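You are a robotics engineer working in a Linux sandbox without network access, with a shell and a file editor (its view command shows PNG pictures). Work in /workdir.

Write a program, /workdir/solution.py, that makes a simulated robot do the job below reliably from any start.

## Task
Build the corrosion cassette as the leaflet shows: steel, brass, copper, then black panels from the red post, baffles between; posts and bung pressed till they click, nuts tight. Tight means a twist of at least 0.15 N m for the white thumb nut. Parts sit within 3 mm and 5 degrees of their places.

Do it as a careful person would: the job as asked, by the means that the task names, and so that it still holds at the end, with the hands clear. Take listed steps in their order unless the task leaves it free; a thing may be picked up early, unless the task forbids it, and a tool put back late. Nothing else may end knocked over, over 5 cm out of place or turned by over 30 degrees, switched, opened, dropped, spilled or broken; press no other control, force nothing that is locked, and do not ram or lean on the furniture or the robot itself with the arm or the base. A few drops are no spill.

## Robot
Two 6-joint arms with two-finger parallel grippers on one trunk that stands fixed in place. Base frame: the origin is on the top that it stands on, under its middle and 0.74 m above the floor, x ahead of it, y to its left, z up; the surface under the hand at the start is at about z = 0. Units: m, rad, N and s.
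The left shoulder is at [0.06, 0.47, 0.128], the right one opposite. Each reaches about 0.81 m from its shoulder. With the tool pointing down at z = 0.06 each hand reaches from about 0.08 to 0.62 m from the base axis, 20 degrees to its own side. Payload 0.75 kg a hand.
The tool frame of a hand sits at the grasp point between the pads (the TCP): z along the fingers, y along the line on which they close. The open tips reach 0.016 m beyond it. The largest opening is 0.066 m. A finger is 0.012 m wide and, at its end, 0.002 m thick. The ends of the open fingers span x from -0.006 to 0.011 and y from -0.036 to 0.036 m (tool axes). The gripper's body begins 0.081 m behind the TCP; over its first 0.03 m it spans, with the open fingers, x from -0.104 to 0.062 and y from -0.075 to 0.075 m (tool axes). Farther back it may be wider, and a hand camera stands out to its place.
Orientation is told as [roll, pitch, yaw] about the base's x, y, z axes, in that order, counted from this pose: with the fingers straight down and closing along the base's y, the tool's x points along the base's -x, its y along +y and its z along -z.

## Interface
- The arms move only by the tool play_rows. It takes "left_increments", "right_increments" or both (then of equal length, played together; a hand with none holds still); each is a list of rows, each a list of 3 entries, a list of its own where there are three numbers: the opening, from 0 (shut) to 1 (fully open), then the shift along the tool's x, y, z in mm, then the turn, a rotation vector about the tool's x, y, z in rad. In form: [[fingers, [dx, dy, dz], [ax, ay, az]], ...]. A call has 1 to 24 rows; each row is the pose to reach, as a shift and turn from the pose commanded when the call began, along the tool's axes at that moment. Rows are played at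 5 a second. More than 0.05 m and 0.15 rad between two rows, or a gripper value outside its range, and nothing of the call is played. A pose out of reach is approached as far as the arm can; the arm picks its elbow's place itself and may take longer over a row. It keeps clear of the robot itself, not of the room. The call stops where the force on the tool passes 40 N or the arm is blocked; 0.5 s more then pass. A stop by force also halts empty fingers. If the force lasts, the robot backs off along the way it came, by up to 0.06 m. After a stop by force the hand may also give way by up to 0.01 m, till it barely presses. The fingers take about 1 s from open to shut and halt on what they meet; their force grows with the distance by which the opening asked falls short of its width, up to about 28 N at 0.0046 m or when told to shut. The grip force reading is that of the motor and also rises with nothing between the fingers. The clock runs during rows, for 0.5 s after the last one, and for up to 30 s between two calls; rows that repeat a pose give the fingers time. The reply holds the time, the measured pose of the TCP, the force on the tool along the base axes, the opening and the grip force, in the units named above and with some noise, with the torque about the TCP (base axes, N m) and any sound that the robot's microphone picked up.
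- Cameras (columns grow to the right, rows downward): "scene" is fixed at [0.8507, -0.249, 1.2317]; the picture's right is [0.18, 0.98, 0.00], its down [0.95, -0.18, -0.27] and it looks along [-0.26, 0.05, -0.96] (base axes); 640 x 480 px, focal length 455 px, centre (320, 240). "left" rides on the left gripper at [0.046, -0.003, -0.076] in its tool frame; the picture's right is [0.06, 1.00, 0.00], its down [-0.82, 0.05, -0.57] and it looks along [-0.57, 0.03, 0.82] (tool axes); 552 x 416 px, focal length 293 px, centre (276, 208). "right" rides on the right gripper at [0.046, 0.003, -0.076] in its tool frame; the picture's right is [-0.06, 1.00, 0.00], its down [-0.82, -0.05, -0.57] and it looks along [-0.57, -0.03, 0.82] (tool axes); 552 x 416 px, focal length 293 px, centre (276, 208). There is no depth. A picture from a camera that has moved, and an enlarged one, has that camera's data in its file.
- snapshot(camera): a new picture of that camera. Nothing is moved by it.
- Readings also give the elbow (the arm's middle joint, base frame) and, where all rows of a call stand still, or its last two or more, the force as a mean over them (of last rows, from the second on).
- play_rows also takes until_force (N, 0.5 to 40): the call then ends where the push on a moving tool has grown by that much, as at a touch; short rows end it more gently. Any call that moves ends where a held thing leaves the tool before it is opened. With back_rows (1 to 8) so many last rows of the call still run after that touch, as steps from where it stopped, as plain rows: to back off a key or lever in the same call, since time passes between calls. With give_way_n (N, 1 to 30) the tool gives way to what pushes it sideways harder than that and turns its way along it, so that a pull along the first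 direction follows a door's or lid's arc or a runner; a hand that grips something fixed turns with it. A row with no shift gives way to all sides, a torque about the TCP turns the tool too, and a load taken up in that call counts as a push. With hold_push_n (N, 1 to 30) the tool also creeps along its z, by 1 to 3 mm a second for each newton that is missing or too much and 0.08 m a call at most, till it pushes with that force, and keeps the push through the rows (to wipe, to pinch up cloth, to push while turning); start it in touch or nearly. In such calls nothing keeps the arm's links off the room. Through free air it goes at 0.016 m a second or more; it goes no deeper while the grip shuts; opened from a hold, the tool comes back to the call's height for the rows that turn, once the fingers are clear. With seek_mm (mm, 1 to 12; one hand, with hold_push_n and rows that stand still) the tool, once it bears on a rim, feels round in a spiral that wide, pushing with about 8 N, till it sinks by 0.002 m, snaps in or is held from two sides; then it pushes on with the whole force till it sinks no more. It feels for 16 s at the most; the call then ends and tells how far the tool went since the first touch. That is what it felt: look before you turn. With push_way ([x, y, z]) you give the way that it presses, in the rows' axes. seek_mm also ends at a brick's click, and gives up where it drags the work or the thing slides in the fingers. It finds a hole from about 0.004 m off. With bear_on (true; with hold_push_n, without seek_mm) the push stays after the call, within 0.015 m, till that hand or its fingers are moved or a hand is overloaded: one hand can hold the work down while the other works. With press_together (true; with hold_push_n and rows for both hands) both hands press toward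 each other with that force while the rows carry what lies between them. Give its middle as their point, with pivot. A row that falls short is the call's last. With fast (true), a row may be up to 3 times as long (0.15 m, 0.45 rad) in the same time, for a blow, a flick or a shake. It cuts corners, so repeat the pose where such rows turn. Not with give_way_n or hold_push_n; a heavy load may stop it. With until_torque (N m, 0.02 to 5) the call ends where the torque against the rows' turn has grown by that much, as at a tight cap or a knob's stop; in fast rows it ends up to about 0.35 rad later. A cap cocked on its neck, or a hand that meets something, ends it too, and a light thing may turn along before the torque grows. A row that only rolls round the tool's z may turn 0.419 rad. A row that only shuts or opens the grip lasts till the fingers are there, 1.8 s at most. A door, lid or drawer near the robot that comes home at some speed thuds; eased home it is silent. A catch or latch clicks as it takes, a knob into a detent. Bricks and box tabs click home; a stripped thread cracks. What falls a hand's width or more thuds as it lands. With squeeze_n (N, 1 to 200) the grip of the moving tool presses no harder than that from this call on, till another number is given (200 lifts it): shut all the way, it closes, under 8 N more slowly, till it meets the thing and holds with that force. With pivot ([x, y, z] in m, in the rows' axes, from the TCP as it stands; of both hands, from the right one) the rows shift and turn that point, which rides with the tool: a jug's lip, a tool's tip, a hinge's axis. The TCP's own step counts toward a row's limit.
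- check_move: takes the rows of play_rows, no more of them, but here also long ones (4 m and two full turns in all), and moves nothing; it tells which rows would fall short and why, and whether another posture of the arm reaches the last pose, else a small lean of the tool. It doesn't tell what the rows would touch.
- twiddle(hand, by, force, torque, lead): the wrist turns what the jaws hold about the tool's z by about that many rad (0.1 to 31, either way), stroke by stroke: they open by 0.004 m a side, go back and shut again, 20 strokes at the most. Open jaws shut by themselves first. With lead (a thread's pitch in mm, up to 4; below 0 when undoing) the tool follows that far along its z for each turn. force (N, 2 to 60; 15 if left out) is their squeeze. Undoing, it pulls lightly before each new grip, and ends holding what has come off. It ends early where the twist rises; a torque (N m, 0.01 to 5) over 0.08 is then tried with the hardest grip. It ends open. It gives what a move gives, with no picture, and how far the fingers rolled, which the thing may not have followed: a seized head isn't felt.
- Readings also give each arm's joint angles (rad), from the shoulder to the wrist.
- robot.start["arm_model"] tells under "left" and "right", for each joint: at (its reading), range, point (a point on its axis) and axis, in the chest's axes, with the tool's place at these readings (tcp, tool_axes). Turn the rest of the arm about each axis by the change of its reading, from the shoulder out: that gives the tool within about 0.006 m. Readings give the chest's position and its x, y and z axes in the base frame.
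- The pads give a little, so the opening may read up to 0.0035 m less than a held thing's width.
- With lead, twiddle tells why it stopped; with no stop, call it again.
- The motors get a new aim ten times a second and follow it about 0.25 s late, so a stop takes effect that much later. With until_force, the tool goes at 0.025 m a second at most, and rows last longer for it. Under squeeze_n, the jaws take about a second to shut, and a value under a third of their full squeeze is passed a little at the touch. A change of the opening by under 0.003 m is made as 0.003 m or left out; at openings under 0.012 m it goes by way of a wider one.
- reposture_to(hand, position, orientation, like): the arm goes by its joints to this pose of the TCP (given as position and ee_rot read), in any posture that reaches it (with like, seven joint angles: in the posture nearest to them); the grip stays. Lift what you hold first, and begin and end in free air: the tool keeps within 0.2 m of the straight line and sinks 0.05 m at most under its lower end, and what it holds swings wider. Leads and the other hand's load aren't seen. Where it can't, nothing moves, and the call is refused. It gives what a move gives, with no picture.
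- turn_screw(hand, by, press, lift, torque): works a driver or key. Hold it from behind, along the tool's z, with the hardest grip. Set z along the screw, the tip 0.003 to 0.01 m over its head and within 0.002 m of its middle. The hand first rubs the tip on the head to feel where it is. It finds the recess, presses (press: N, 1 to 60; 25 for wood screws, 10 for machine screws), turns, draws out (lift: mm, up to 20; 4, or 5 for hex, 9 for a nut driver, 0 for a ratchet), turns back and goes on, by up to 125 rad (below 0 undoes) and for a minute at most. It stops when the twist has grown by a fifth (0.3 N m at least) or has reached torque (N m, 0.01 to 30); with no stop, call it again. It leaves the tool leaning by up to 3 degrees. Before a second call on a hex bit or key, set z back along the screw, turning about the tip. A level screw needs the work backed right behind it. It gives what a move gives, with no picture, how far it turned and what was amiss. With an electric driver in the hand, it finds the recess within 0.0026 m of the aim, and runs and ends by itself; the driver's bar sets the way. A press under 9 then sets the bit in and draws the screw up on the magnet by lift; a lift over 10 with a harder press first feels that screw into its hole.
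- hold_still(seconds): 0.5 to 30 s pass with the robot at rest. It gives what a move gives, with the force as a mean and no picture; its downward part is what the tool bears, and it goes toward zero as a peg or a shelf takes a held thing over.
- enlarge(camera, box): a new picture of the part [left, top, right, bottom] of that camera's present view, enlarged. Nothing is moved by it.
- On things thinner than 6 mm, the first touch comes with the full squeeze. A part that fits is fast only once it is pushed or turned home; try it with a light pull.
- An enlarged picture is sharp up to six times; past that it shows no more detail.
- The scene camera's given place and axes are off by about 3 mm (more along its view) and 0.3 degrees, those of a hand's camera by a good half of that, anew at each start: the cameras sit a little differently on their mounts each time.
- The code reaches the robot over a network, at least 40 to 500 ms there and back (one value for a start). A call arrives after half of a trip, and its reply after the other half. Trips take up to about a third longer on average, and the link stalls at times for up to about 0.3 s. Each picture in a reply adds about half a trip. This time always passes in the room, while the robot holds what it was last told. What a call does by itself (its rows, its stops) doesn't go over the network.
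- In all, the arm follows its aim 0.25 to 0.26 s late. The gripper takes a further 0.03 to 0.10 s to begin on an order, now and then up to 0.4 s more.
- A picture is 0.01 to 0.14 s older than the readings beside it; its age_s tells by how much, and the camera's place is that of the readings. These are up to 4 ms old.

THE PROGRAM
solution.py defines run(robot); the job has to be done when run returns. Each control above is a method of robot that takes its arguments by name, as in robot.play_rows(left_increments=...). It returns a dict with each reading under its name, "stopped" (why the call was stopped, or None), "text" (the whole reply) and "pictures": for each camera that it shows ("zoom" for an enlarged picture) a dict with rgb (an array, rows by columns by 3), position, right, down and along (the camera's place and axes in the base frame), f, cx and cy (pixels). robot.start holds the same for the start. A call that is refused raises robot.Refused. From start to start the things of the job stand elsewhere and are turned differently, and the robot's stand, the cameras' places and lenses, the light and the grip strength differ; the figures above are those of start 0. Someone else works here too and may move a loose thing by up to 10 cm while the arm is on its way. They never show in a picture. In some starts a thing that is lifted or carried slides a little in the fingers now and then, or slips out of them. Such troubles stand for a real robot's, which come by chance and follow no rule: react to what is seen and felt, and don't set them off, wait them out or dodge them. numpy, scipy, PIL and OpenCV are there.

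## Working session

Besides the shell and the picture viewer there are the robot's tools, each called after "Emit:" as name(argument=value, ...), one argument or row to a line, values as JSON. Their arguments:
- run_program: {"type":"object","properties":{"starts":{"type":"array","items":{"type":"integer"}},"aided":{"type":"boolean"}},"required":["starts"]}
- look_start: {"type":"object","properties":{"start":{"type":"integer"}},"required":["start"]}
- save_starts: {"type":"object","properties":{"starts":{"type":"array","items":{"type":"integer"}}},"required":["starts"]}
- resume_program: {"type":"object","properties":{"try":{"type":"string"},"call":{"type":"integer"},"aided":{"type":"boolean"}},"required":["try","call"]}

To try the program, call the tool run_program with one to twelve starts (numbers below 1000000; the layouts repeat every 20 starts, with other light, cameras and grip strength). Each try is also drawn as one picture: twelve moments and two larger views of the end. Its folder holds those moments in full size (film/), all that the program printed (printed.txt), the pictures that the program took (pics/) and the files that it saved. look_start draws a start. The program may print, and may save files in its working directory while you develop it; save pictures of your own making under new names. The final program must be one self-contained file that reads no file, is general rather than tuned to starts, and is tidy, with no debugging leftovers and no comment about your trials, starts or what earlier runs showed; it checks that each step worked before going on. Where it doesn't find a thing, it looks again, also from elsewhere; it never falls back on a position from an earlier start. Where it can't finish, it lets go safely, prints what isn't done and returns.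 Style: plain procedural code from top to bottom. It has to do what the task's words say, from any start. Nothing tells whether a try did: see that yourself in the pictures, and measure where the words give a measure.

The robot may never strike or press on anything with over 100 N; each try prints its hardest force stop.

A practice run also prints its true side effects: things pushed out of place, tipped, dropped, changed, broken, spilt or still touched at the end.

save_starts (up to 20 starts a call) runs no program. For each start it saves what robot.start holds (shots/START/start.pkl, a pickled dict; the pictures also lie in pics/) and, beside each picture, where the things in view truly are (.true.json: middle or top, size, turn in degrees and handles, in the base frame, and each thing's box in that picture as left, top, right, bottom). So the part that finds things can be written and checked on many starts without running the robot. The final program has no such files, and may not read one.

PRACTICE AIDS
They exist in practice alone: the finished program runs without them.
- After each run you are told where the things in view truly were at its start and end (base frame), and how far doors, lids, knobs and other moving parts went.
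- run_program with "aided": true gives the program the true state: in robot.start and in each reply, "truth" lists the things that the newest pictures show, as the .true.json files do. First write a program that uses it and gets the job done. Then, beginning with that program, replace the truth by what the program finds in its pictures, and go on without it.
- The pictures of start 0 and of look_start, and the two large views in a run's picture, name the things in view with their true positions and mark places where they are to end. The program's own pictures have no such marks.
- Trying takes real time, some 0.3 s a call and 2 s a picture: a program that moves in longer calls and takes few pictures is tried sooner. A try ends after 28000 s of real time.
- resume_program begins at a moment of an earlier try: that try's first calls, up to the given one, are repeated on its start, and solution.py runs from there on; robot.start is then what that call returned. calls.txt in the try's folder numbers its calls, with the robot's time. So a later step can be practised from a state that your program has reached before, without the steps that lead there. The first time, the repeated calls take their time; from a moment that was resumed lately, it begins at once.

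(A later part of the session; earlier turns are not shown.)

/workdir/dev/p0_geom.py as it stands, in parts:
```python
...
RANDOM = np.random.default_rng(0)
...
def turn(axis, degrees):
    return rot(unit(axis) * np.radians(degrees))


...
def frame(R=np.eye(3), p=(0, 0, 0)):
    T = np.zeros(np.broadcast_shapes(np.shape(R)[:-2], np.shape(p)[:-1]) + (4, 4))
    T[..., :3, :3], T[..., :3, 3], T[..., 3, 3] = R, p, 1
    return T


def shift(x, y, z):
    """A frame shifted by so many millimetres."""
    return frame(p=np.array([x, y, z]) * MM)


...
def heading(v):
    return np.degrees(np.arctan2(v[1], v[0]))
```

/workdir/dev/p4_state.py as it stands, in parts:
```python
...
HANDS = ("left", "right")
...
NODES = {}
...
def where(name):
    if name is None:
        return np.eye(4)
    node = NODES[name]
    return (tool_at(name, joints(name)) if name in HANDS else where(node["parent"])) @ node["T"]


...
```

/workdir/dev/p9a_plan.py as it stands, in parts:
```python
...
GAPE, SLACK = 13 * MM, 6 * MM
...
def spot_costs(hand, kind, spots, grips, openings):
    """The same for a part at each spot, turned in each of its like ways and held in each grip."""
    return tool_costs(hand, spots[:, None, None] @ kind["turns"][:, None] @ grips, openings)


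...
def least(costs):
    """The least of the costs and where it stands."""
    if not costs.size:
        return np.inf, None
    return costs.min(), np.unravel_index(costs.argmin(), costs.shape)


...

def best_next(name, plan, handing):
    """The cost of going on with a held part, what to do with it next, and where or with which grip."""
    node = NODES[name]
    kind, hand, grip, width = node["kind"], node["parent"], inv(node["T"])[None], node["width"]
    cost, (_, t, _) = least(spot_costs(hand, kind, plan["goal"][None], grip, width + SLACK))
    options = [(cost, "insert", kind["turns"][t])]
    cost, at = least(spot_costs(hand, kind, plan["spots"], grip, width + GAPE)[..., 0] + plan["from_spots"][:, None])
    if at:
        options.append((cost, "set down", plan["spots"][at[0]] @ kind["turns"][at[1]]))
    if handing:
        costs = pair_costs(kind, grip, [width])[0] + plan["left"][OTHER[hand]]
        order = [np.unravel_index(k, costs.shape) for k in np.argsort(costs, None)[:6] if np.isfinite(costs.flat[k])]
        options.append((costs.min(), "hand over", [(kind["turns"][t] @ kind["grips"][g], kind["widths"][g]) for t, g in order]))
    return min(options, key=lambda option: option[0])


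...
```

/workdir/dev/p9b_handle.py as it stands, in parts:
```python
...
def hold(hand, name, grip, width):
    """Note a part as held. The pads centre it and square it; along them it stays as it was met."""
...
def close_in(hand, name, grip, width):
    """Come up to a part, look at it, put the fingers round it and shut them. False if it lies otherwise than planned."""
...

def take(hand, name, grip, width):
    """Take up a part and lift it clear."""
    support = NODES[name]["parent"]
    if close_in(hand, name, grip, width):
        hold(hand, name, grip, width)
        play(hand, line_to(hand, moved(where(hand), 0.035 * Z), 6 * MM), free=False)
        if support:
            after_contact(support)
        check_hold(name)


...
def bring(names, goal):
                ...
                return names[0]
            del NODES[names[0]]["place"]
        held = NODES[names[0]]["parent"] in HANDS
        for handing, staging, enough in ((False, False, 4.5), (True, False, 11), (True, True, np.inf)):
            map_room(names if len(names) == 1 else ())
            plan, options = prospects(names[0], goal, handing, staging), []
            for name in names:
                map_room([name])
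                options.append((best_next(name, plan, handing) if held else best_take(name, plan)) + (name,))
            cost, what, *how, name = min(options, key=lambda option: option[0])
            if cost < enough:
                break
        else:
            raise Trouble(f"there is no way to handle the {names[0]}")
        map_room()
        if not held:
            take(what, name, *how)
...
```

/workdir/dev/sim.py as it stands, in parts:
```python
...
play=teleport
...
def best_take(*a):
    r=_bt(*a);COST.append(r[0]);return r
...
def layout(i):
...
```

```bash
cd /workdir/dev; cat p8_find.py p9d_run.py
```

```text
# ---------------------------------------------------------------- finding things by their colours

TABLE = np.array([0.79, 0.765, 0.69])
COLOURS = dict(  # ranges of hue, saturation and value, once the table has been given its own colour
    red=(-12, 13, 0.4, 1, 0.2, 2), green=(105, 158, 0.2, 1, 0.15, 2), orange=(16, 38, 0.33, 1, 0.5, 2),
    blue=(200, 230, 0.28, 1, 0.2, 2), purple=(238, 310, 0.25, 1, 0.15, 2), teal=(165, 196, 0.24, 1, 0.25, 2),
    brass=(42, 66, 0.42, 1, 0.2, 2), copper=(10, 30, 0.45, 1, 0.1, 1), black=(0, 360, 0, 1, 0, 0.26),
    white=(0, 360, 0, 0.11, 0.6, 2), steel=(0, 360, 0, 0.3, 0.26, 0.72), grey=(0, 360, 0, 0.11, 0.2, 0.68),
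    paper=(0, 360, 0, 0.07, 0.55, 2), table=(25, 70, 0.07, 0.25, 0.55, 2), dark=(0, 360, 0, 1, 0, 0.62))
WORK_AREA = np.array([(x, y, 0) for x in np.arange(0.2, 0.75, 0.02) for y in np.arange(-0.66, 0.67, 0.02)])


def survey():
    """The scene camera's view of the work area, put together from enlarged pictures."""
    zoom, tile = 3.2, np.array([200, 150])
    whole = take_picture("scene")
    rgb = cv2.resize(whole["rgb"], None, fx=zoom, fy=zoom, interpolation=cv2.INTER_CUBIC)
    centre = (whole["centre"] + 0.5) * zoom - 0.5
    pixels = project(whole, WORK_AREA)
    pixels = pixels[inside(whole, pixels)]
    first = np.floor(pixels.min(0))
    for cell in np.unique((pixels - first) // (tile - 4), axis=0):
        part = take_picture("scene", first + cell * (tile - 4) + [0 * tile, tile])
        scale = zoom * whole["f"] / part["f"]
        warp = np.c_[scale * np.eye(2), centre - scale * part["centre"]]
        x0, y0, x1, y1 = np.r_[warp[:, 2], warp[:, 2] + scale * np.array(part["rgb"].shape[1::-1])].clip(0).astype(int)
        gain = rgb[y0:y1, x0:x1].mean((0, 1)) / part["rgb"].mean((0, 1))
        evened = (part["rgb"] * gain).clip(0, 255).astype(np.uint8)
        cv2.warpAffine(evened, warp, rgb.shape[1::-1], rgb, cv2.INTER_LINEAR, cv2.BORDER_TRANSPARENT)
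    view = dict(whole, rgb=rgb, f=zoom * whole["f"], centre=centre)
    balance(view)
    return view


def balance(view):
    """Give a view its colours as hue, saturation and value, by the colour of the table in it."""
    points = WORK_AREA[inside(view, project(view, WORK_AREA)) & ((WORK_AREA - view["T"][:3, 3]) @ view["T"][:3, 2] > 0.05)]
    bare = ~hidden(points, view["T"][:3, 3], screens_for(view["camera"], ()), 5 * MM) & (points[:, 0] < 0.7)
    colours = sample(view["rgb"], project(view, points[None, bare if bare.sum() > 10 else slice(None)]))[0]
    colours = colours[colours[:, 0] >= np.median(colours[:, 0]) * 0.85]
    white = np.median(colours, 0) / TABLE
    smooth = cv2.GaussianBlur(view["rgb"], (0, 0), 0.8)
    view["hsv"] = cv2.cvtColor((smooth / white).astype(np.float32), cv2.COLOR_RGB2HSV)
    view["masks"], view["scale"] = {}, view["f"] * MM / view["T"][2, 3] * -view["T"][2, 2]


def stands_out(view):
    """Where a view differs from its surroundings in tint or brightness."""
    small = cv2.resize(view["rgb"], None, fx=0.25, fy=0.25, interpolation=cv2.INTER_AREA)
    around = cv2.resize(cv2.medianBlur(small, 2 * int(view["f"] * 8 * MM) + 1), view["rgb"].shape[1::-1])
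    red, green, blue = cv2.split(cv2.GaussianBlur(tone_of(view["rgb"]) - tone_of(around), (0, 0), 1.2))
    return (np.abs(blue - red) > 0.035) | (np.abs(green) > 0.13)


def mask_of(view, colour, blur=0):
    """Where a view shows a colour, blurred by about so many millimetres."""
    masks = view["masks"]
    if (colour, 0) not in masks:
        h0, h1, s0, s1, v0, v1 = COLOURS[colour]
        h, s, v = cv2.split(view["hsv"])
        mask = ((h - h0) % 360 <= h1 - h0) & (s >= s0) & (s <= s1) & (v >= v0) & (v <= v1)
        masks[colour, 0] = (mask & stands_out(view) if colour in ("white", "steel", "grey") else mask).astype(np.float32)
    if (colour, blur) not in masks:
        masks[colour, blur] = cv2.GaussianBlur(masks[colour, 0], (0, 0), view["scale"] * blur)
    return masks[colour, blur]


def crop(view, points):
    """The part of a large view round these points."""
    pixels = project(refresh(view), points)
    x0, y0 = np.clip(pixels.min(0) - 80, 0, np.array(view["rgb"].shape[1::-1]) - 20).astype(int)
    x1, y1 = np.maximum(pixels.max(0) + 80, [x0 + 20, y0 + 20]).astype(int)
    rgb = view["rgb"][y0:y1, x0:x1]
    return dict(view, rgb=rgb, tone=tone_of(rgb), blurred={}, centre=view["centre"] - [x0, y0])


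def likeness(view, pattern, frames, blur=0.7):
    """How well a pattern of (points, colour, weight) matches the view at each frame; at most one."""
    total = 0
    for points, colour, weight in pattern:
        pixels = project(view, apply(frames, points))
        total = total + weight * (sample(mask_of(view, colour, blur), pixels)[..., 0] * inside(view, pixels, 0)).mean(-1)
    return total / sum(weight for _, _, weight in pattern if weight > 0)


def hunt(view, colour, points, rate, pose, size, rest=None):
    """Search the work area for the frames that rate best, with some of the points on the colour. Best first."""
    rows, columns = np.nonzero(mask_of(view, colour)[::2, ::2] > 0.5)
    pixels = np.c_[columns, rows] * 2
    pixels = pixels[(np.abs(on_level(view, pixels, 0.01) - WORK_AREA.mean(0)) < [0.34, 0.72, 1]).all(1)]
    if not len(pixels):
        return []
    count = min(8000, 1000 + 3 * len(pixels))
    frames = frame(about(Z, RANDOM.uniform(0, 2 * np.pi, count))) @ pose
    anchors = apply(frames, points[RANDOM.integers(len(points), size=count), None])[:, 0]
    pixels = pixels[RANDOM.integers(len(pixels), size=count)]
    for _ in range(3 if rest else 1):
        frames[:, :2, 3] = (on_level(view, pixels, anchors[:, 2:] + frames[:, 2:3, 3]) - anchors)[:, :2]
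        frames = rest(frames) if rest else frames
    for step, keep in ((0, 200), (16, 120), (12, 80), (10, 60), (8, 40), (6, 30), (5, 30), (4, 30), (3, 30), (2, 30), (1, 30)):
        tries = np.repeat(frames[:, None], 20 if step else 1, 1)
        noise = RANDOM.normal(size=tries.shape[:2] + (3,)) * step * MM * RANDOM.choice([0.3, 1], tries.shape[:2] + (3,))
        noise[:, 0] = 0
        tries[..., :3, :3] = about(Z, noise[..., 2] / size) @ tries[..., :3, :3]
        tries[..., :2, 3] += noise[..., :2]
        tries = rest(tries) if rest else tries
        scores = rate(tries.reshape(-1, 4, 4), 0.7 if 0 < step < 4 else 2 if 0 < step < 8 else min(6, round(size * 150))).reshape(tries.shape[:2])
        frames, scores = tries[np.arange(len(tries)), scores.argmax(1)], scores.max(1)
        order = np.argsort(-scores)
        cells = np.c_[frames[order, :2, 3] // max(0.7 * size, 0.025), np.rint(frames[order, :2, :2].reshape(-1, 4) * 1.2)]
        order = order[np.sort(np.unique(cells, axis=0, return_index=True)[1])][:keep]
        frames, scores = frames[order], scores[order]
    return list(zip(frames, scores))


def patch(xs, ys, zs):
    return np.array([(x, y, z) for x in xs for y in ys for z in zs]) * MM


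def set_fixture(name, form, view, pattern, size):
    """Find one of the large things that stand flat on the table; of its likely places the edges decide."""
    hits, fits = hunt(view, pattern[0][1], pattern[0][0], lambda T, blur: likeness(view, pattern, T, blur), np.eye(4), size), []
    middle = form["bounds"][0].mean(0) * [1, 1, 0]
    for T in [T @ frame(turn(Z, spin), middle) @ frame(p=-middle) for T, _ in hits[:3] for spin in (0, 180)]:
        T, _, share, _ = fit([crop(view, apply(T, form["corners"]))], [(form, np.eye(4))], T,
                             upright_doubt(T, [5, 5, 0.1], [0.02, 0.02, 2]), things([name]))
        fits.append((likeness(view, pattern, T[None])[0] + 0.5 * share, T))
    score, T = max(fits + [(0.55, np.eye(4))], key=lambda pair: pair[0])
    set_node(name, T, upright_doubt(T, [8, 8, 0.15], [0.03, 0.03, 2]), form=form)
    NODES[name]["known"] = score > 0.55 and bool(measure(name, crop(view, corners_of(name)), 0.35))
    return NODES[name]["known"]


def find_fixtures(view):
    """Find the base by its rings, the two boards by their colours and the leaflet by its paper."""
    base = [(ring_points(13.4, 18, -148) * MM, "red", 1), (ring_points(13.4, 18, 148) * MM, "green", 1),
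            (ring_points(9.4, 18, -80, -48) * MM, "orange", 1), (patch(range(-120, 121, 30), (-55, 0, 55), [18]), "table", -1)]
    rim = np.r_[patch((-88, 88), range(-120, 190, 20), [6]), patch(range(-80, 81, 20), (188,), [6])]
    beyond = np.r_[patch((-104, 104), range(-120, 190, 20), [0]), patch(range(-80, 81, 20), (-146, 204), [0])]
    rack = [(rim, "teal", 2), (beyond, "teal", -2), (patch((18, 30, 42), [152], (30, 42)), "purple", 0.7),
            (patch(range(-75, -10, 15), (135, 155, 175), [6]), "teal", 1), (patch((-63, -21, 21, 63), (-85, -65), [55]), "teal", -1)]
    board = [(patch([x], [y], range(28, 85, 6)), colour, 1) for (x, y), colour in zip(CUPS, ("red", "green"))]
    board += [(patch(range(-135, 136, 15), (-6, 6), [26]), "table", -1), (patch(range(-135, 136, 15), (-6, 6), [26]), "blue", -1)]
    border = np.r_[patch([0], (-205, 205), range(10, 290, 20)), patch([0], range(-200, 201, 20), (6, 292))]
    beyond = np.r_[patch([0], (-220, 220), range(10, 200, 20)), patch([0], range(-200, 201, 20), (-14,))]
    leaflet = [(apply(SHEET, border), "paper", 2), (apply(SHEET, beyond), "table", 1),
               (apply(SHEET, patch([0], range(45, 190, 20), (25, 40, 55))), "dark", 1)]
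    wanted = (("base", BASE, base, 0.15), ("rack", RACK, rack, 0.15), ("board", BOARD, board, 0.1), ("leaflet", LEAFLET, leaflet, 0.2))
    return all([is_known(name) or set_fixture(name, form, view, pattern, size) for name, form, pattern, size in wanted])


def is_known(name):
    return NODES.get(name, {}).get("known", False)


def add_part(name, kind, colour, parent=None, T=np.eye(4), spread=doubt(1, 1)):
    set_node(name, T, spread, parent, kind=KINDS[kind], form=KINDS[kind]["form"], colour=colour, known=bool(parent))


def let_rest(kind, frames):
    """Lower or raise frames of a part until it rests on what is there."""
    points = apply(frames, kind["hull"])
    return moved(frames, (relief_at(points)[..., 0] * MM - points[..., 2]).max(-1)[..., None] * Z)


def without_known(view, colour):
    """The view with a colour wiped where the leaflet, an arm or a known thing of that colour stands."""
    mask = mask_of(view, colour).copy()
    names = [name for name, node in NODES.items() if is_known(name) and (node.get("colour") == colour or name == "leaflet")]
    covers = [(NODES[name]["form"], where(name)) for name in names] + arm_things("left") + arm_things("right")
    outlines = [apply(T, body["corners"]) for form, T in covers for body in form["solids"]]
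    for ring, x, y in (("red", -148, 0), ("green", 148, 0), ("orange", -80, -48)):
        if ring == colour:
            outlines.append(apply(where("base"), ring_points(17 if y == 0 else 12, 18, x, y) * MM))
    for corners in outlines:
        hull = cv2.convexHull(np.rint(project(view, corners)).astype(np.int32))
        cv2.fillConvexPoly(mask, hull, 0)
        cv2.polylines(mask, [hull], True, 0, 5)
    return dict(view, masks={(colour, 0): mask})


def fills_outline(view, colour, points, frames, blur=0.7):
    """How well a colour fills the outline of a body at each frame, and stops there."""
    pixels = project(view, apply(frames, points))
    ways = ring_points(1, 0, n=20)[:, :2]
    rim = np.take_along_axis(pixels, (pixels @ ways.T).argmax(1)[..., None], 1)
    rim = np.concatenate([rim, (rim + np.roll(rim, 1, 1)) / 2], 1)
    out = np.r_[ways, unit(ways + np.roll(ways, 1, 0))] * MM * view["f"] / np.linalg.norm(
        frames[:, None, :3, 3:] - view["T"][:3, 3:], axis=2)
    body, within, beyond = (sample(mask_of(view, colour, blur), p)[..., 0].mean(1)
                            for p in (pixels, rim - 1.5 * out, rim + (1.5 + blur) * out))
    return (body + within) / 2 - 1.2 * beyond


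def likely_frames(name, view):
    """Where a part may lie, in any of its ways, best first. Its colour tells where to look, its edges decide."""
    kind, colour = NODES[name]["kind"], NODES[name]["colour"]
    wiped, hits, fits = without_known(refresh(view), colour), [], []
    for pose in kind["rests"]:
        found = hunt(wiped, colour, kind["hull"], lambda T, blur: fills_outline(wiped, colour, kind["hull"], T, blur), pose,
                     kind["size"], lambda T: let_rest(kind, T))
        spots = np.array([apply(T, kind["middle"]) for T, _ in found])
        hits += [hit for k, hit in enumerate(found) if (np.linalg.norm(spots[:k] - spots[k], axis=1) > 0.03).all()][:4]
    for T, score in hits:
        middle, part = apply(T, kind["middle"]), crop(view, apply(T, kind["hull"]))
        for spin in (0, 180) if score > max(0.2, max(score for _, score in hits) - 0.25) else ():
            guess = frame(turn(Z, spin), middle) @ moved(T, -middle)
            spread = upright_doubt(guess, [2, 2, 1.5], np.degrees(np.array([1.5, 1.5, 3]) * MM / kind["size"]).clip(1, 7))
            guess, _, share, count = fit([part], [(kind["form"], np.eye(4))], guess, spread, things(), most=900)
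            fits.append((fills_outline(wiped, colour, kind["hull"], guess[None])[0], count * (share - 0.55), count, guess, spread))
    longest = max([entry[2] for entry in fits] + [1])
    return [entry[3:] for entry in sorted(fits, key=lambda entry: -entry[0] - 1.5 * entry[1] / longest)]


def find_loose(name, view):
    """Search the whole work area for a part, and check the find in an enlarged picture."""
    NODES[name]["known"] = False
    map_room()
    for guess, spread in likely_frames(name, view)[:2]:
        set_node(name, inv(where("scene lens")) @ guess, spread, "scene lens")
        if measure(name, picture_of("scene", corners_of(name)), 0.6, doubt(8, 3)):
            attach(name, None)
            NODES[name]["known"] = True
            break
    return NODES[name]["known"]


PANEL_LOOKS = dict(steel=(170, 0.2, 0.33), brass=(54, 0.68, 0.47), copper=(20, 0.78, 0.22), black=(174, 0.17, 0.11),
                   white=(75, 0.08, 0.72))
PANEL_ORDER = ("steel", "steel", "white", "brass", "brass", "white", "copper", "copper", "white", "black", "black")


def colour_code(hsv):
    hue, saturation, value = np.moveaxis(np.asarray(hsv, float), -1, 0)
    return np.stack([saturation * np.cos(np.radians(hue)) / 0.14, saturation * np.sin(np.radians(hue)) / 0.14,
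                     np.log(value + 0.02) / 0.33], -1)


def note_colour(name, view):
    """Keep the colour that a panel shows in a view, and whether its edges are there."""
    eye, T = refresh(view)["T"][:3, 3], where(name)
    points = apply(T, patch([1.5 * np.sign(apply(inv(T), eye)[0])], range(-20, 21, 5), range(25, 56, 5)))
    points = points[inside(view, project(view, points)) & ~hidden(points, eye, screens_for(view["camera"], [name]), 2 * MM)]
    if len(points) > 5:
        x, y = np.rint(project(view, points)).astype(int).T
        weight = len(points) * (unit(eye - T[:3, 3]) @ T[:3, 0]) ** 2 + 0.01
        NODES[name]["looks"].append((np.median(colour_code(view["hsv"][y, x]), 0), weight))
    found = try_fit(name, crop(view, corners_of(name)))
    NODES[name]["shares"].append((found["share"], found["count"] + 0.01))


def sort_panels(view):
    """Give the kit's eleven colours to the slots of the rack that match them best; one slot is empty."""
    names = [f"panel {k}" for k in range(len(RACK_SLOTS))]
    costs = np.zeros((len(names), len(names)))
    for row, name in zip(costs, names):
        note_colour(name, view)
        code, there = (np.average([value for value, _ in notes], 0, [weight for _, weight in notes])
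                       for notes in (NODES[name]["looks"], NODES[name]["shares"]))
        row[:-1] = [np.linalg.norm(code - colour_code(PANEL_LOOKS[colour])) ** 1.5 for colour in PANEL_ORDER]
        row[-1] = 40 * there
    for name, column in zip(names, linear_sum_assignment(costs)[1]):
        NODES[name].update(colour=(*PANEL_ORDER, None)[column], known=column < len(PANEL_ORDER))


def find_parts(view):
    """Note the parts that stand in their holders, and search for those that lie loose."""
    leaning = doubt([0.4, 1.5, 0.1], [0.5, 1.5, 0.7])
    for k, (x, y) in enumerate(RACK_SLOTS):
        add_part(f"panel {k}", "panel", None, "rack", shift(x, y, 6), leaning)
        NODES[f"panel {k}"].update(looks=[(np.zeros(3), 1e-6)], shares=[])
    sort_panels(view)
    add_part("tag", "tag", "purple", "rack", shift(30, 152, 6), doubt([0.7, 0.4, 0.1], [1.5, 0.5, 0.7]))
    add_part("keeper", "keeper", "grey", "board", shift(0, 0, 14), doubt([1.5, 1.5, 0.2], [0.3, 0.1, 0.5]))
    for colour, (x, y) in zip(("red", "green"), CUPS):
        add_part(colour + " post", "post", colour, "board", shift(x, y, 20), doubt([0.5, 0.5, 0.2], [1, 1, 3]))
    for name in ("keeper", "red post", "green post", "tag"):
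        NODES[name]["known"] = measure(name, crop(view, corners_of(name)), 0.45) is not False
    for name, colour in (("rail 1", "blue"), ("rail 2", "blue"), ("nut 1", "white"), ("nut 2", "white"), ("bung", "orange")):
        add_part(name, name.split()[0], colour)
        find_loose(name, view)


def get_bearings(hand):
    """A few looks from different sides tell how an arm truly stands against its readings."""
    own, sure = ("board" if hand == "left" else "rack"), False
    learn_lens(hand)
    for name, azimuth in (("base", 130), (own, 70), (own, 250), ("base", 60), (own, 0), ("base", 180)):
        way = turn(Z, SIDE[hand] * azimuth) @ unit([1, 0, 1.1])
        plate = apply(where(name), NODES[name]["form"]["solids"][0]["corners"]) + 0.01 * Z
        plate = (plate + plate.mean(0)) / 2
        if not aim_camera(hand, [plate], 0.28, lambda ways: 6 * (1 - ways @ way), list(NODES)):
            continue
        view = take_picture(hand)
        if not sure:
            parts = [(form, inv(where("base")) @ T) for form, T in things(["leaflet"])]
            found = try_fit("base", view, parts=parts, screens=finger_things(hand))
            if found["share"] < 0.55 or found["count"] < 100:
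                continue
            believe(found, doubt(1.5, 0.5))
        sure = any([measure(other, view) for other in ("base", own, "keeper", "rail 1", "rail 2") if is_known(other)])
        if sure and name == "rack":
            balance(view)
            sort_panels(view)
    return sure


def take_stock():
    """Move both arms out of the view, find everything, and let each arm get its bearings."""
    for hand in HANDS:
        lifted = joints(hand) + [0, -0.25, 0.1, 0, 0, 0]
        play(hand, in_rows(hand, np.array([joints(hand), lifted, resting_posture(hand)])))
    for _ in range(3):
        view = survey()
        if find_fixtures(view):
            break
    else:
        raise Trouble("the base, the boards or the leaflet cannot be seen")
    find_parts(view)
    map_room()
    for hand in HANDS:
        if not (get_bearings(hand) or get_bearings(hand)):
            raise Trouble(f"the {hand} camera does not show the work")
        rest(hand)


# ---------------------------------------------------------------- the job

def steps():
    """The leaflet's steps in their order: the colour and kind of each part, and its place on the base."""
    return ([("orange", "bung", shift(-80, -48, 18)), ("blue", "rail", shift(0, -24, 18)),
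             ("blue", "rail", shift(0, 24, 18) @ frame(turn(Z, 180)))]
            + [(colour, "panel", shift(x, 0, 26)) for colour, x in zip(PANEL_ORDER, SLOTS)]
            + [("red", "post", shift(-148, 0, 18)), ("green", "post", shift(148, 0, 18)), ("grey", "keeper", shift(0, 0, 87))]
            + [("white", "nut", shift(x, 0, 99)) for x in (-148, 148)] + [("purple", "tag", shift(70, -52, 18))])


def parts_left(colour=None, kind=None):
    return [name for name, node in NODES.items() if node.get("colour") and not node.get("done")
            and (kind is None or node["colour"] == colour and node["kind"] is KINDS[kind])]


def do_step(colour, kind, goal):
    names = [name for name in parts_left(colour, kind) if is_known(name)]
    if not names:
        raise Trouble(f"no {colour} {kind} is to be seen")
    name = bring(names, moved(goal, THREAD * Z) if kind == "nut" else goal)
    if kind == "nut":
        screw_down(name, goal)
    set_node(name, frame(NODES[name]["place"][:3, :3], goal[:3, 3]), doubt(0.3, 0.5), "base", fast=kind == "rail", done=True)


def draw_back():
    """Bring both arms out of the work and to rest, with what they hold."""
    for hand in HANDS:
        if not ARM[hand]["holds"]:
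            set_fingers(hand, max(ARM[hand]["opening"], ARM[hand]["width"] + SLACK))
    map_room()
    for hand in sorted(HANDS, key=lambda hand: bool(ARM[hand]["holds"])):
        if room_for(hand, joints(hand)[None])[0] < 10 * MM and not ARM[hand]["holds"]:
            back_off(hand)
        rest(hand)


def take_stock_again():
    """After a mishap, see what has moved and find it again."""
    draw_back()
    view = survey()
    for name in FIXTURES:
        after_contact(name)
        NODES[name]["known"] = measure(name, crop(view, corners_of(name)), 0.5, doubt(6, 2)) is not False
    if not find_fixtures(view):
        raise Trouble("the base or a board cannot be seen")
    for name in parts_left():
        if NODES[name]["parent"] in HANDS:
            continue
        loose = NODES[name]["parent"] is None
        if is_known(name) and measure(name, crop(view, corners_of(name)), 0.6 if loose else 0.4) is False:
            NODES[name]["known"] = False
    for name in parts_left():
        if not is_known(name):
            NODES[name].pop("place", None)
            find_loose(name, view)


def let_go_safely():
    """Lay down what the hands still hold, and leave the arms clear of the work."""
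    for hand in HANDS:
        name = ARM[hand]["holds"]
        if name:
            map_room()
            spots = free_spots(dict(NODES[name]["kind"], steady=3))
            spots = spots[:, None] @ NODES[name]["kind"]["turns"]
            cost, at = least(tool_costs(hand, tool_for(name, spots), NODES[name]["width"] + GAPE))
            if np.isfinite(cost):
                set_down(name, spots[at])
    draw_back()


def run(robot):
    begin(robot)
    left, reason = steps(), None
    try:
        take_stock()
        mishaps = 0
        while left and mishaps < 7:
            try:
                if mishaps:
                    take_stock_again()
                do_step(*left[0])
                left, mishaps = left[1:], 0
            except (Trouble, robot.Refused) as trouble:
                reason, mishaps = trouble, mishaps + 1
                for name in parts_left(*left[0][:2]):
                    NODES[name]["misses"] = 0.7 * mishaps
        let_go_safely()
    except (Trouble, robot.Refused) as trouble:
        reason = trouble
    if left:
        print(f"Stopped, as {reason}. Not done:", ", ".join(f"{colour} {kind}" for colour, kind, _ in left))
    else:
        print("The cassette is built.")
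```

```bash
cd /workdir/dev; cat e9.py go.py sim.py dbg.py u.py lay.py mk.sh
```

```text
def brief(x):
    if isinstance(x,np.ndarray): return ''
    if isinstance(x,(float,np.floating)): return round(float(x),4)
    return x if isinstance(x,(str,int,bool,range,type(None),np.bool_)) else ''
def wrap(fn,after=None):
    f=globals()[fn]
    def g(*a,**k):
        say('>',fn,*[brief(x) for x in a])
        try: r=f(*a,**k)
        except Trouble as e:
            if not getattr(e,'said',0): say('TROUBLE',e);e.said=1;print(len(LOG),'trouble:',e)
            raise
        if after: say('<',fn,brief(r),*after(r,*a))
        return r
    globals()[fn]=g
def offs(n,g):
    o,t=offset_of(n,g);return np.round(o*1e3,1),round(t,1)
def tilt(h): return f'tilt {angle(where(h)[:3,2],-Z):.0f} bend {joints(h)[2]:.2f}'
wrap('close_in',lambda r,h,n,g,w:(tilt(h),'w',ARM[h]['width']*1e3,np.round(step_of(inv(where(h))@where(n)@g)[:3]*1e3,1)))
wrap('hand_over');wrap('set_down');wrap('take_stock_again');wrap('screw_down');wrap('find_loose',lambda r,n,v:(np.round(where(n)[:3,3]*1e3),np.round(where(n)[:3,2],2)))
wrap('lower',lambda r,n,g,a:(*offs(n,g),tilt(NODES[n]['parent'])))
wrap('insert',lambda r,n,g:offs(n,g));wrap('push_home',lambda r,n,f:offs(n,NODES[n]['place']))
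wrap('bear_down',lambda r,h,p,f:(LINK['clicks'],));wrap('twist_taken',lambda r,*a:())
wrap('rule_out_lookalikes',lambda r,n,v:(np.round(where(n)[:3,3]*1e3),np.round(where(n)[:3,2],2),round(heading(where(n)[:3,0]))))
_bs=best_stroke
def best_stroke(s):
    r=_bs(s);say('stroke',r[0],round(angle(r[1][:3,2],-Z)),r[2],r[3]);return r
_sw=sweep
def sweep(hand,name,grip,first,last,*a,**k):
    r=_sw(hand,name,grip,first,last,*a,**k)
    if last<first: say('  sweep',first,last,LINK['reply'][hand+'_wrist_torque'][2],round(NODES[name]['T'][2,3]*1e3-99,1))
    return r
_do=do_step
def do_step(colour,kind,goal):
    k=[i for i,s in enumerate(ALL) if np.allclose(s[2],goal)][0]
    say('STEP',k,colour,kind,'t',LINK['reply']['time_s'],'real',round(time.time()-T0));snap_state(f'b{k}_{len(LOG)}');save_txt()
    _do(colour,kind,goal)
_again=take_stock_again
def take_stock_again():
    snap_state(f'm_{len(LOG)}');_again()
def save_txt(): open('log.txt','w').write('\n'.join(TXT)+'\n')
ALL=steps()
if TODO: steps=lambda:[ALL[k] for k in TODO]
if STATE:
    begin=restore
    take_stock=(lambda:take_stock_again()) if MISHAP else lambda:None
_run=run
def run(robot):
    try: _run(robot)
    except Exception: print(traceback.format_exc()[-900:]);say(traceback.format_exc())
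    finally:
        say('time',time.time()-T0)
        try:
            for k in range(3): picture_of('scene',apply(where('base'),patch((-170+k*110,-50+k*110),(-64,64),(0,120))))
        finally: save()
# usage: go.py 'TODO expr' [run state] [extra files]  -> builds ../solution.py ; prints the call to resume from
import sys,glob,pickle,base64,zlib,os
a=sys.argv[1:];todo=a.pop(0);extra=[x for x in a if x.endswith('.py')] or ['e9.py'];a=[x for x in a if not x.endswith('.py')];st=None
if a:
    f=sorted(glob.glob(f'/workdir/runs/{a[0]}*/{a[1]}*.pkl'))[0];b=open(f,'rb').read();st=base64.b64encode(zlib.compress(b)).decode()
    print('resume try',f.split('/')[3],'call',pickle.loads(b)['n'])
open('/workdir/dev/_cfg.py','w').write(f'\nSTATE={st!r}\nTODO={todo}\nMISHAP={bool(a) and a[1][0]=="m"}\n')
os.system('/workdir/dev/mk.sh _cfg.py dbg.py '+' '.join(extra))
# dry run of the planning on a layout: perfect arms, no pictures
exec(open('/workdir/dev/u.py').read())
from lay import truth
import time,traceback
VERB=0
def say(*a):
    if VERB or a[0]=='PLAN': OUT.append(a)
def teleport(hand,path,free=True,**o):
    ARM[hand]['q']=np.array(path[-1]);ARM[hand]['width']=max(ARM[hand]['opening'],NODES[ARM[hand]['holds']]['width'] if ARM[hand]['holds'] else 0)
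    if np.isnan(ARM[hand]['q']).any(): raise Exception('nan')
play=teleport
def set_fingers(hand,opening,**o):
    ARM[hand]['opening']=min(opening,FULL_OPENING);ARM[hand]['width']=ARM[hand]['opening'] if opening else WANT[0]
_ci=close_in;WANT=[0]
def close_in(hand,name,grip,width,*a,**k):
    WANT[0]=width;OUT.append(('PLAN',0,min(COST+[np.inf])));COST.clear();r=_ci(hand,name,grip,width,*a,**k);OUT.append(('g',hand[0],round(angle(where(hand)[:3,2],-Z)),round(joints(hand)[2],2)));return r
_lg=let_go
def let_go(hand,*a,**k):
    OUT.append(('p',hand[0],round(angle(where(hand)[:3,2],-Z)),round(joints(hand)[2],2)));_lg(hand,*a,**k)
look=lambda c,names,p:[True]*len(names)
picture_of=lambda *a,**k:None;measure=lambda *a,**k:True;rule_out_lookalikes=lambda *a:None
def bear_down(*a): LINK['clicks']+=1
def is_seated(n): return True
def screw_down(n,seat):
    map_room([n]);r=best_stroke(where('base')@moved(seat,2*MM*Z));OUT.append(('X',f"{r[0][0]}{angle(r[1][:3,2],-Z):.0f}/{r[2]-r[3]}"))
_bt=best_take
def best_take(*a):
    r=_bt(*a);COST.append(r[0]);return r
COST=[]
def layout(i):
    shot(i);tr=truth(i);g=lambda n:[t for t in tr if t['name']==n]
    tf=lambda t:frame(turn(Z,t['yaw']),np.r_[t['centre'][:2],0])
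    B=tf(g('cassette base')[0]);K=tf(g('keeper bar')[0]);K=K if K[0,0]>0 else K@frame(turn(Z,180));R=tf(g('purple lot tag')[0])@shift(-30,-152,0)
    for n,f,T in(('base',BASE,B),('rack',RACK,R),('board',BOARD,K),('leaflet',LEAFLET,frame(p=[B[0,3]-.16-.07*abs(B[0,0]),B[1,3]+.02,0]))): set_node(n,T,doubt(1,1),form=f,known=True)
    cols='white brass white - white black steel copper copper steel black brass'.split()
    for k,(x,y) in enumerate(RACK_SLOTS):
        if cols[k]!='-': add_part(f'panel {k}','panel',cols[k],'rack',shift(x,y,6))
    add_part('tag','tag','purple','rack',shift(30,152,6));add_part('keeper','keeper','grey','board',shift(0,0,14))
    for c,(x,y) in zip(('red','green'),CUPS): add_part(c+' post','post',c,'board',shift(x,y,20))
    r=np.random.default_rng(i)
    for k,t in enumerate(g('slotted rail')):
        T=tf(t);T=T@frame(turn(Z,180));add_part(f'rail {k+1}','rail','blue','base',inv(B)@moved(T,(t['centre'][2]-.011)*Z));attach(f'rail {k+1}',None)
    add_part('nut 1','nut','white','board',shift(6.5,52,6))
    P=LOOSE.get(i,((r.uniform(.3,.62),K[1,3]+r.uniform(.11,.16)),(K[0,3]+.16,K[1,3]+r.uniform(-.1,-.05))))
    for n,p,pose in(('nut 2',P[0],np.eye(4)),('bung',P[1],frame(turn(Z,r.uniform(0,360))@turn(X,90)))):
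        map_room();add_part(n,n.split()[0],'white' if 'nut' in n else 'orange','base',inv(B)@let_rest(KINDS[n.split()[0]],moved(pose,np.r_[p,0])[None])[0]);attach(n,None)
    for h in HANDS: ARM[h]['q']=resting_posture(h)
    map_room()
LOOSE={0:((.672,.262),(.700,.330)),1:((.519,.358),(.318,.329)),2:((.574,.076),(.612,-.103)),3:((.24,.293),(.622,.073)),4:((.642,.163),(.66,.264)),5:((.392,.519),(.658,.482)),6:((.621,.449),(.624,.268)),7:((.509,.474),(.626,.199)),8:((.451,.458),(.646,.066)),9:((.592,.476),(.431,.442))}
if __name__=='__main__':
  for i in map(int,sys.argv[1].split(',')):
    layout(i);t=time.time();line=f'L{i} '
    for k,st in enumerate(steps()):
        OUT=[];COST.clear()
        if len(sys.argv)>2 and st[1] not in sys.argv[2]:
            set_node(parts_left(*st[:2])[0],st[2],doubt(.3,.3),'base',done=True);continue
        try: do_step(*st)
        except Trouble as e:
            OUT.append(('X',e));n=[n for n in NODES if NODES[n].get('kind') is KINDS[st[1]] and NODES[n]['colour']==st[0] and not NODES[n].get('done')][0]
            set_node(n,st[2],doubt(.3,.3),'base',done=True)
            for h in HANDS: ARM[h].update(holds=None,q=resting_posture(h))
        c=[o[2] for o in OUT if o[0]=='PLAN'][:1]
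        line+=f"{st[1][:3]}[{c[0] if c else np.inf:.0f}]"+''.join(f"{o[1].upper() if o[0]=='g' else '>'}{o[2]}" +(f"b{o[3]:.1f}"[0:4].replace('b0','b') if o[3]<.65 else '') if o[0] in 'gp' else f"!{o[1]}!" if o[0]=='X' else '' for o in OUT)+' '
    print(line,round(time.time()-t),'s',flush=True)


# ---- dev logging
import pickle, time, copy, traceback
LOG=[];TXT=[];T0=time.time()
def say(*a):
    TXT.append(f'[{len(LOG)}] '+' '.join(str(np.round(x,2).tolist()) if isinstance(x,(np.ndarray,float,np.floating)) else str(x) for x in a))
_call=call
def call(control,**a):
    r=_call(control,**a)
    e=dict(name=control,args=a,r={k:v for k,v in r.items() if k!='pictures'},n=len(LOG),last={k:v for k,v in LINK['reply'].items() if k not in('pictures','text','truth')},fits=[])
    e['pics']={k:{**p,'rgb':cv2.imencode('.jpg',p['rgb'][:,:,::-1],[1,93])[1]} for k,p in r.get('pictures',{}).items()} or None
    e['arm']={h:{k:copy.copy(ARM[h][k]) for k in('q','aim','lag','lead','opening','holds','width')} for h in HANDS}
    e['where']={k:where(k) for k in NODES if 'joints' not in k};e['known']=[k for k in NODES if NODES[k].get('known')]
    e['offsets']={h:NODES[h+' joints']['offsets'] for h in HANDS}
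    LOG.append(e)
    if r.get('stopped'): say('STOP',r['stopped'])
    if 'heard' in r.get('text',''): say('SOUND',[l for l in r['text'].split('\n') if 'heard' in l])
    return r
_try_fit=try_fit
def try_fit(name,view,*a,**k):
    f=_try_fit(name,view,*a,**k)
    if LOG and LOG[-1]['pics']: LOG[-1]['fits'].append(dict(name=name,rel=inv(view['T'])@f['T'],share=f['share'],count=f['count'],step=f['step'],info=f['information']))
    return f
_measure=measure
def measure(name,view,*a,**k):
    r=_measure(name,view,*a,**k)
    if LOG[-1]['fits'] and r is not None:
        f=LOG[-1]['fits'][-1];say('  fit',view['camera'],name,r,f['share'],f['count'],np.round(f['step'][:3]*1e3,1),np.round(np.degrees(f['step'][3:]),1))
    return r
def save():
    open('log.txt','w').write('\n'.join(TXT)+'\n');pickle.dump(dict(log=LOG,start=LINK['robot'].start if not STATE else None),open('log.pkl','wb'))
def snap_state(name='state'):
    keep=lambda d:{k:v for k,v in d.items() if k not in('kind','form')}
    pickle.dump(dict(n=len(LOG),nodes={k:keep(v) for k,v in NODES.items()},P=BELIEF['P'],arm=ARM,reply={k:v for k,v in LINK['reply'].items() if k not in('pictures','truth')},first={k:dict({a:b for a,b in v.items() if a!='rgb'},shape=v['rgb'].shape) for k,v in LINK['first pictures'].items()}),open(name+'.pkl','wb'))
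def restore(robot):
    import base64,zlib
    S=pickle.loads(zlib.decompress(base64.b64decode(STATE)))
    LINK.update({'robot':robot,'first pictures':{k:dict(v,rgb=np.zeros(v['shape'],np.uint8)) for k,v in S['first'].items()},'reply':S['reply'],'clicks':0})
    NODES.clear();NODES.update(S['nodes']);BELIEF['P']=S['P'];ARM.update(S['arm'])
    for n,v in NODES.items():
        w=n.split()
        if n in('base','rack','board','leaflet'): v['form']=dict(base=BASE,rack=RACK,board=BOARD,leaflet=LEAFLET)[n]
        elif 'colour' in v: v['kind']=KINDS[w[0]] if w[0] in KINDS else KINDS[w[-1]];v['form']=v['kind']['form']
    LOG.extend(dict(pics=None,name='old',n=k,fits=[]) for k in range(S['n']))
    call('hold_still',seconds=0.5);map_room()
import glob,pickle,types,sys
from PIL import Image
from scipy.optimize import least_squares
for _f in sorted(glob.glob('/workdir/dev/p[0-9]*.py')): exec(compile(open(_f).read(),_f,'exec'))
np.set_printoptions(linewidth=200,suppress=True,precision=2)
def load(run):
    f=sorted(glob.glob(f'/workdir/runs/{run}*/log.pkl'))[0]
    D=pickle.load(open(f,'rb'));begin(types.SimpleNamespace(start=D['start'])) if D['start'] else shot(int(f.split('start')[-1].split('/')[0].split('_')[0])%20);return D['log']
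def pic(e):
    p=dict(list(e['pics'].values())[0])
    if p['rgb'].ndim<3: p['rgb']=cv2.imdecode(p['rgb'],1)[:,:,::-1].copy()
    return p
def vw(e): return view_of(pic(e),e['where'][e['args']['camera']+' lens'])
def sheet(ims,name='a',cols=3,scale=1):
    ims=[cv2.resize(i,None,fx=scale,fy=scale,interpolation=cv2.INTER_AREA if scale<1 else cv2.INTER_CUBIC) if scale!=1 else i for i in ims]
    h=max(i.shape[0] for i in ims);w=max(i.shape[1] for i in ims)
    W=np.zeros((h*((len(ims)+cols-1)//cols),w*cols,3),np.uint8)
    for k,i in enumerate(ims):
        W[h*(k//cols):h*(k//cols)+i.shape[0],w*(k%cols):w*(k%cols)+i.shape[1]]=i
    Image.fromarray(W).save('/workdir/pics/'+name+'.png')
def overlay(view,things,screens=(),scale=1,col=(255,0,255),im=None):
    if im is None: im=cv2.resize(view['rgb'],None,fx=scale,fy=scale,interpolation=cv2.INTER_CUBIC).copy()
    pts,_=visible_edges(view,things,screens,4000)
    for u in project(view,pts):
        cv2.circle(im,tuple(np.rint((u+0.5)*scale-0.5).astype(int).tolist()),0 if scale<2 else 1,col,-1)
    return im
def label(im,t):
    im=np.ascontiguousarray(im);cv2.putText(im,str(t),(4,16),0,.5,(0,0,0),3);cv2.putText(im,str(t),(4,16),0,.5,(255,255,0),1);return im
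def plot(series,name='a',w=700,h=200,cols=2):
    ims=[]
    for title,ys in series:
        im=np.full((h,w,3),255,np.uint8);lo=min(np.min(y) for y in ys);hi=max(np.max(y) for y in ys)+1e-9
        for y,c in zip(ys,[(255,0,0),(0,0,255),(0,160,0),(0,0,0)]):
            P=np.c_[np.linspace(5,w-5,len(y)),h-5-(np.array(y)-lo)/(hi-lo)*(h-25)].astype(np.int32)
            cv2.polylines(im,[P],False,c,1,cv2.LINE_AA)
            for p in P: cv2.circle(im,tuple(p.tolist()),2,c,-1)
        cv2.putText(im,f'{title} [{lo:.1f},{hi:.1f}]',(5,14),0,.5,(0,0,0));cv2.rectangle(im,(0,0),(w-1,h-1),(0,0,0));ims.append(im)
    sheet(ims,name,cols)
def scatter(series,name='a',w=420,h=300,cols=3):
    ims=[]
    for title,x,y in series:
        im=np.full((h,w,3),255,np.uint8);x=np.array(x);y=np.array(y)
        for a,b in zip(x,y): cv2.circle(im,(int(5+(a-x.min())/(np.ptp(x)+1e-9)*(w-10)),int(h-5-(b-y.min())/(np.ptp(y)+1e-9)*(h-25))),2,(200,0,0),-1)
        cv2.putText(im,f'{title} x[{x.min():.1f},{x.max():.1f}] y[{y.min():.1f},{y.max():.1f}]',(5,14),0,.45,(0,0,0));cv2.rectangle(im,(0,0),(w-1,h-1),(0,0,0));ims.append(im)
    sheet(ims,name,cols)
def shot(i): 
    s=pickle.load(open(f'/workdir/shots/{i}/start.pkl','rb'));begin(types.SimpleNamespace(start=s));return s
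def surv(i):
    D=pickle.load(open(sorted(glob.glob(f'/workdir/runs/*_start{i}/survey.pkl'))[-1],'rb'))
    begin(types.SimpleNamespace(start=D['start']));take_readings(D['last'])
    v=dict(rgb=cv2.imdecode(D['rgb'],1)[:,:,::-1].copy(),f=D['f'],centre=D['centre'],T=D['T'],camera='scene',creep=np.eye(4));balance(v);return v
def area(v,w=900):
    c=crop(v,WORK_AREA)['rgb'];return cv2.resize(c,None,fx=w/c.shape[1],fy=w/c.shape[1],interpolation=cv2.INTER_AREA)
DEBUG=True
def form_of(n):
    w=n.split()
    return dict(base=BASE,rack=RACK,board=BOARD,leaflet=LEAFLET).get(n) or (KINDS[w[0]] if w[0] in KINDS else KINDS[w[-1]])['form']
def show(L,ids,cols=3,scale=1,prior=False,name='a'):
    ims=[]
    for k in ids:
        e=L[k];v=vw(e);v['T']=np.eye(4);im=v['rgb'].copy()
        for f in e['fits']:
            if f['name'] in HANDS: continue
            if prior: im=overlay(v,[(form_of(f['name']),f['rel']@inv(frame_of(f['step'])))],col=(0,255,255),im=im)
            im=overlay(v,[(form_of(f['name']),f['rel'])],im=im)
        if scale!=1: im=cv2.resize(im,None,fx=scale,fy=scale,interpolation=cv2.INTER_AREA)
        ims.append(label(im,f"{k} {e['args']['camera']} "+' '.join(f"{f['name']}:{f['share']:.2f}" for f in e['fits'][:3])))
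    sheet(ims,name,cols)
def pics_in(L,a=0,b=10**9): return [e['n'] for e in L if e['pics'] and e['name'] in('snapshot','enlarge') and a<=e['n']<=b]
import json,glob,numpy as np
def truth(i):
    out={}
    for f in glob.glob(f'/workdir/shots/{i%20}/pics/*.true.json'):
        for t in json.load(open(f))['things']: out[(t['name'],tuple(t['centre']))]=t
    return list(out.values())
if __name__=='__main__':
  for i in range(20):
    b=[t for t in truth(i) if t['name']=='cassette base'][0]
    a=np.radians(b['yaw']);R=np.array([[np.cos(a),-np.sin(a)],[np.sin(a),np.cos(a)]]);c=np.array(b['centre'][:2])
    s=f"{i:2d} {c} {b['yaw']:5.0f} "
    for n,p in dict(red=(-148,0),green=(148,0),bung=(-80,-48),tag=(70,-52),s0=(-100,0),mid=(0,0),s10=(100,0)).items():
        q=c+R@np.array(p)/1000
        s+=f"{n} {np.hypot(*(q-[.06,.47]))*1000:.0f}/{np.hypot(*(q-[.06,-.47]))*1000:.0f} "
    print(s)
#!/bin/bash
# usage: mk.sh extra files...  -> ../solution.py
cd /workdir/dev; cat $(ls p[0-9]*.py) "$@" > ../solution.py; python3 -m pyflakes ../solution.py 2>/dev/null | head; python3 -c "import ast;ast.parse(open('../solution.py').read())"
```

```bash
cd /workdir/dev; cat > t21.py <<'E'
exec(open('/workdir/dev/sim.py').read().split("if __name__")[0])
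for i in range(20):
    layout(i)
    s=f'L{i} '
    for n in ('rail 1','rail 2'):
        if n not in NODES: continue
        T=where(n);s+=f"{n} {np.round(T[:3,3]*1e3)} yaw {heading(T[:3,0]):.0f} dL {np.hypot(*(T[:2,3]-[.06,.47]))*1e3:.0f} dR {np.hypot(*(T[:2,3]-[.06,-.47]))*1e3:.0f} | "
    print(s,np.round(where('base')[:2,3]*1e3),round(heading(where('base')[:3,0])))
E
python3 t21.py
```

```text
L0 rail 1 [582. 216.   6.] yaw -2 dL 581 dR 862 | rail 2 [515. 274.   6.] yaw -0 dL 495 dR 872 |  [490. -13.] 85
L1 rail 1 [483. 412.   0.] yaw 174 dL 427 dR 978 | rail 2 [515. 174.   6.] yaw -0 dL 543 dR 789 |  [ 499. -107.] 65
L2 rail 1 [275. 320.   0.] yaw -165 dL 262 dR 819 | rail 2 [465. 124.   6.] yaw -0 dL 533 dR 719 |  [ 457. -149.] 94
L3 rail 1 [ 595. -157.    0.] yaw 69 dL 824 dR 620 | rail 2 [466. 123.   6.] yaw -1 dL 534 dR 719 |  [ 429. -165.] 80
L4 rail 1 [515. 232.   6.] yaw -0 dL 513 dR 837 | rail 2 [515. 274.   6.] yaw -0 dL 495 dR 872 |  [488.   7.] 110
L5 rail 1 [636. 120.   0.] yaw -96 dL 674 dR 825 | rail 2 [515. 324.   6.] yaw -0 dL 478 dR 915 |  [474.  60.] 109
L6 rail 1 [465. 232.   6.] yaw -0 dL 470 dR 810 | rail 2 [465. 274.   6.] yaw -0 dL 450 dR 847 |  [423.   1.] 81
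L7 rail 1 [469. 228.   6.] yaw 1 dL 475 dR 809 | rail 2 [469. 270.   6.] yaw 1 dL 455 dR 846 |  [448.  12.] 88
L8 rail 1 [388. 127.   4.] yaw -79 dL 475 dR 681 | rail 2 [515. 274.   6.] yaw -0 dL 495 dR 872 |  [511. -17.] 88
L9 rail 1 [515. 232.   6.] yaw -0 dL 513 dR 837 | rail 2 [515. 274.   6.] yaw -0 dL 495 dR 872 |  [483. -16.] 90
L10 rail 1 [595.  14.   0.] yaw 110 dL 703 dR 721 | rail 2 [473. 222.   6.] yaw 2 dL 482 dR 806 |  [448. -58.] 94
L11 rail 1 [661. 187.   0.] yaw 89 dL 664 dR 890 | rail 2 [465. 224.   6.] yaw -0 dL 474 dR 804 |  [456. -31.] 91
L12 rail 1 [515. 232.   6.] yaw -0 dL 513 dR 837 | rail 2 [515. 274.   6.] yaw -0 dL 495 dR 872 |  [515.  11.] 109
L13 rail 1 [627. 122.   3.] yaw 101 dL 665 dR 820 | rail 2 [519. 277.   6.] yaw 2 dL 498 dR 877 |  [499.  26.] 89
L14 rail 1 [468. 230.   6.] yaw 1 dL 473 dR 810 | rail 2 [468. 272.   6.] yaw 1 dL 454 dR 847 |  [461.   6.] 110
L15 rail 1 [465. 132.   6.] yaw -0 dL 528 dR 726 | rail 2 [465. 174.   6.] yaw -0 dL 502 dR 761 |  [453. -82.] 101
L16 rail 1 [465. 132.   6.] yaw -0 dL 528 dR 726 | rail 2 [465. 174.   6.] yaw -0 dL 502 dR 761 |  [447. -91.] 80
L17 rail 1 [465. 232.   6.] yaw -0 dL 470 dR 810 | rail 2 [465. 274.   6.] yaw -0 dL 450 dR 847 |  [461.  20.] 91
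L18 rail 1 [465. 182.   6.] yaw -0 dL 497 dR 768 | rail 2 [465. 224.   6.] yaw -0 dL 474 dR 804 |  [421. -41.] 85
L19 rail 1 [643.  67.   0.] yaw 94 dL 709 dR 793 | rail 2 [515. 274.   6.] yaw -0 dL 495 dR 872 |  [499.  20.] 90
```

```bash
cd /workdir/dev; python3 - <<'E'
import re
s=open('p9a_plan.py').read()
old=s[s.index('def best_take'):s.index('def best_next')]
new='''def best_take(name, plan, askew):
    """The cost, hand, grip, width and skew with which to take up a part. Met askew, a bar tips square to the pads."""
    kind, options = NODES[name]["kind"], []
    for degrees in (0, -12, 12, -22, 22) if askew and kind["size"] > 0.1 else [0]:
        skew = shift(0, 0, 10) @ frame(turn(X, degrees)) @ shift(0, 0, -10 - abs(degrees) / 7)
        for hand in HANDS:
            costs = spot_costs(hand, kind, where(name)[None], kind["grips"] @ skew, kind["widths"] + GAPE)[0] + plan["left"][hand]
            cost, (t, g) = least(costs + RANDOM.uniform(0, 0.01 + NODES[name].get("misses", 0), costs.shape))
            options.append((cost + abs(degrees) / 5, hand, kind["turns"][t] @ kind["grips"][g], kind["widths"][g], skew))
    return min(options, key=lambda option: option[0])


'''
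open('p9a_plan.py','w').write(s.replace(old,new))
s=open('p9b_handle.py').read()
s=s.replace('def take(hand, name, grip, width):','def take(hand, name, grip, width, skew):').replace('''    if close_in(hand, name, grip, width):
        hold(hand, name, grip, width)
        play(''','''    if close_in(hand, name, grip @ skew, width):
        hold(hand, name, grip, width)
        play(''').replace("best_take(name, plan))","best_take(name, plan, staging))")
open('p9b_handle.py','w').write(s)
E
time python3 sim.py 1,2,3,5,8,10,11,13,19 rail
```

```text
L1 rai[8]L15R47>45 rai[7]L30R35>30  6 s
L2 rai[7]L30R52>45 rai[7]L45>45b.6  3 s
L3 rai[3]R30>30 rai[7]L30R42>45  3 s
L5 rai[4]L15>15 rai[9]L49>45  2 s
L8 rai[8]L15R58>45 rai[4]L45>45  3 s
L10 rai[6]L45>45 rai[3]L45>45  3 s
L11 rai[8]L15R35>45 rai[19]L46b.6R74L108>30  4 s
L13 rai[5]L45>45 rai[3]L30>30  3 s
L19 rai[9]L49>45 rai[3]L30>30  3 s
real	0m35.670s
user	0m32.484s
sys	0m3.065s
```

```bash
cd /workdir/dev; python3 go.py None
```

```text
(no output)
```

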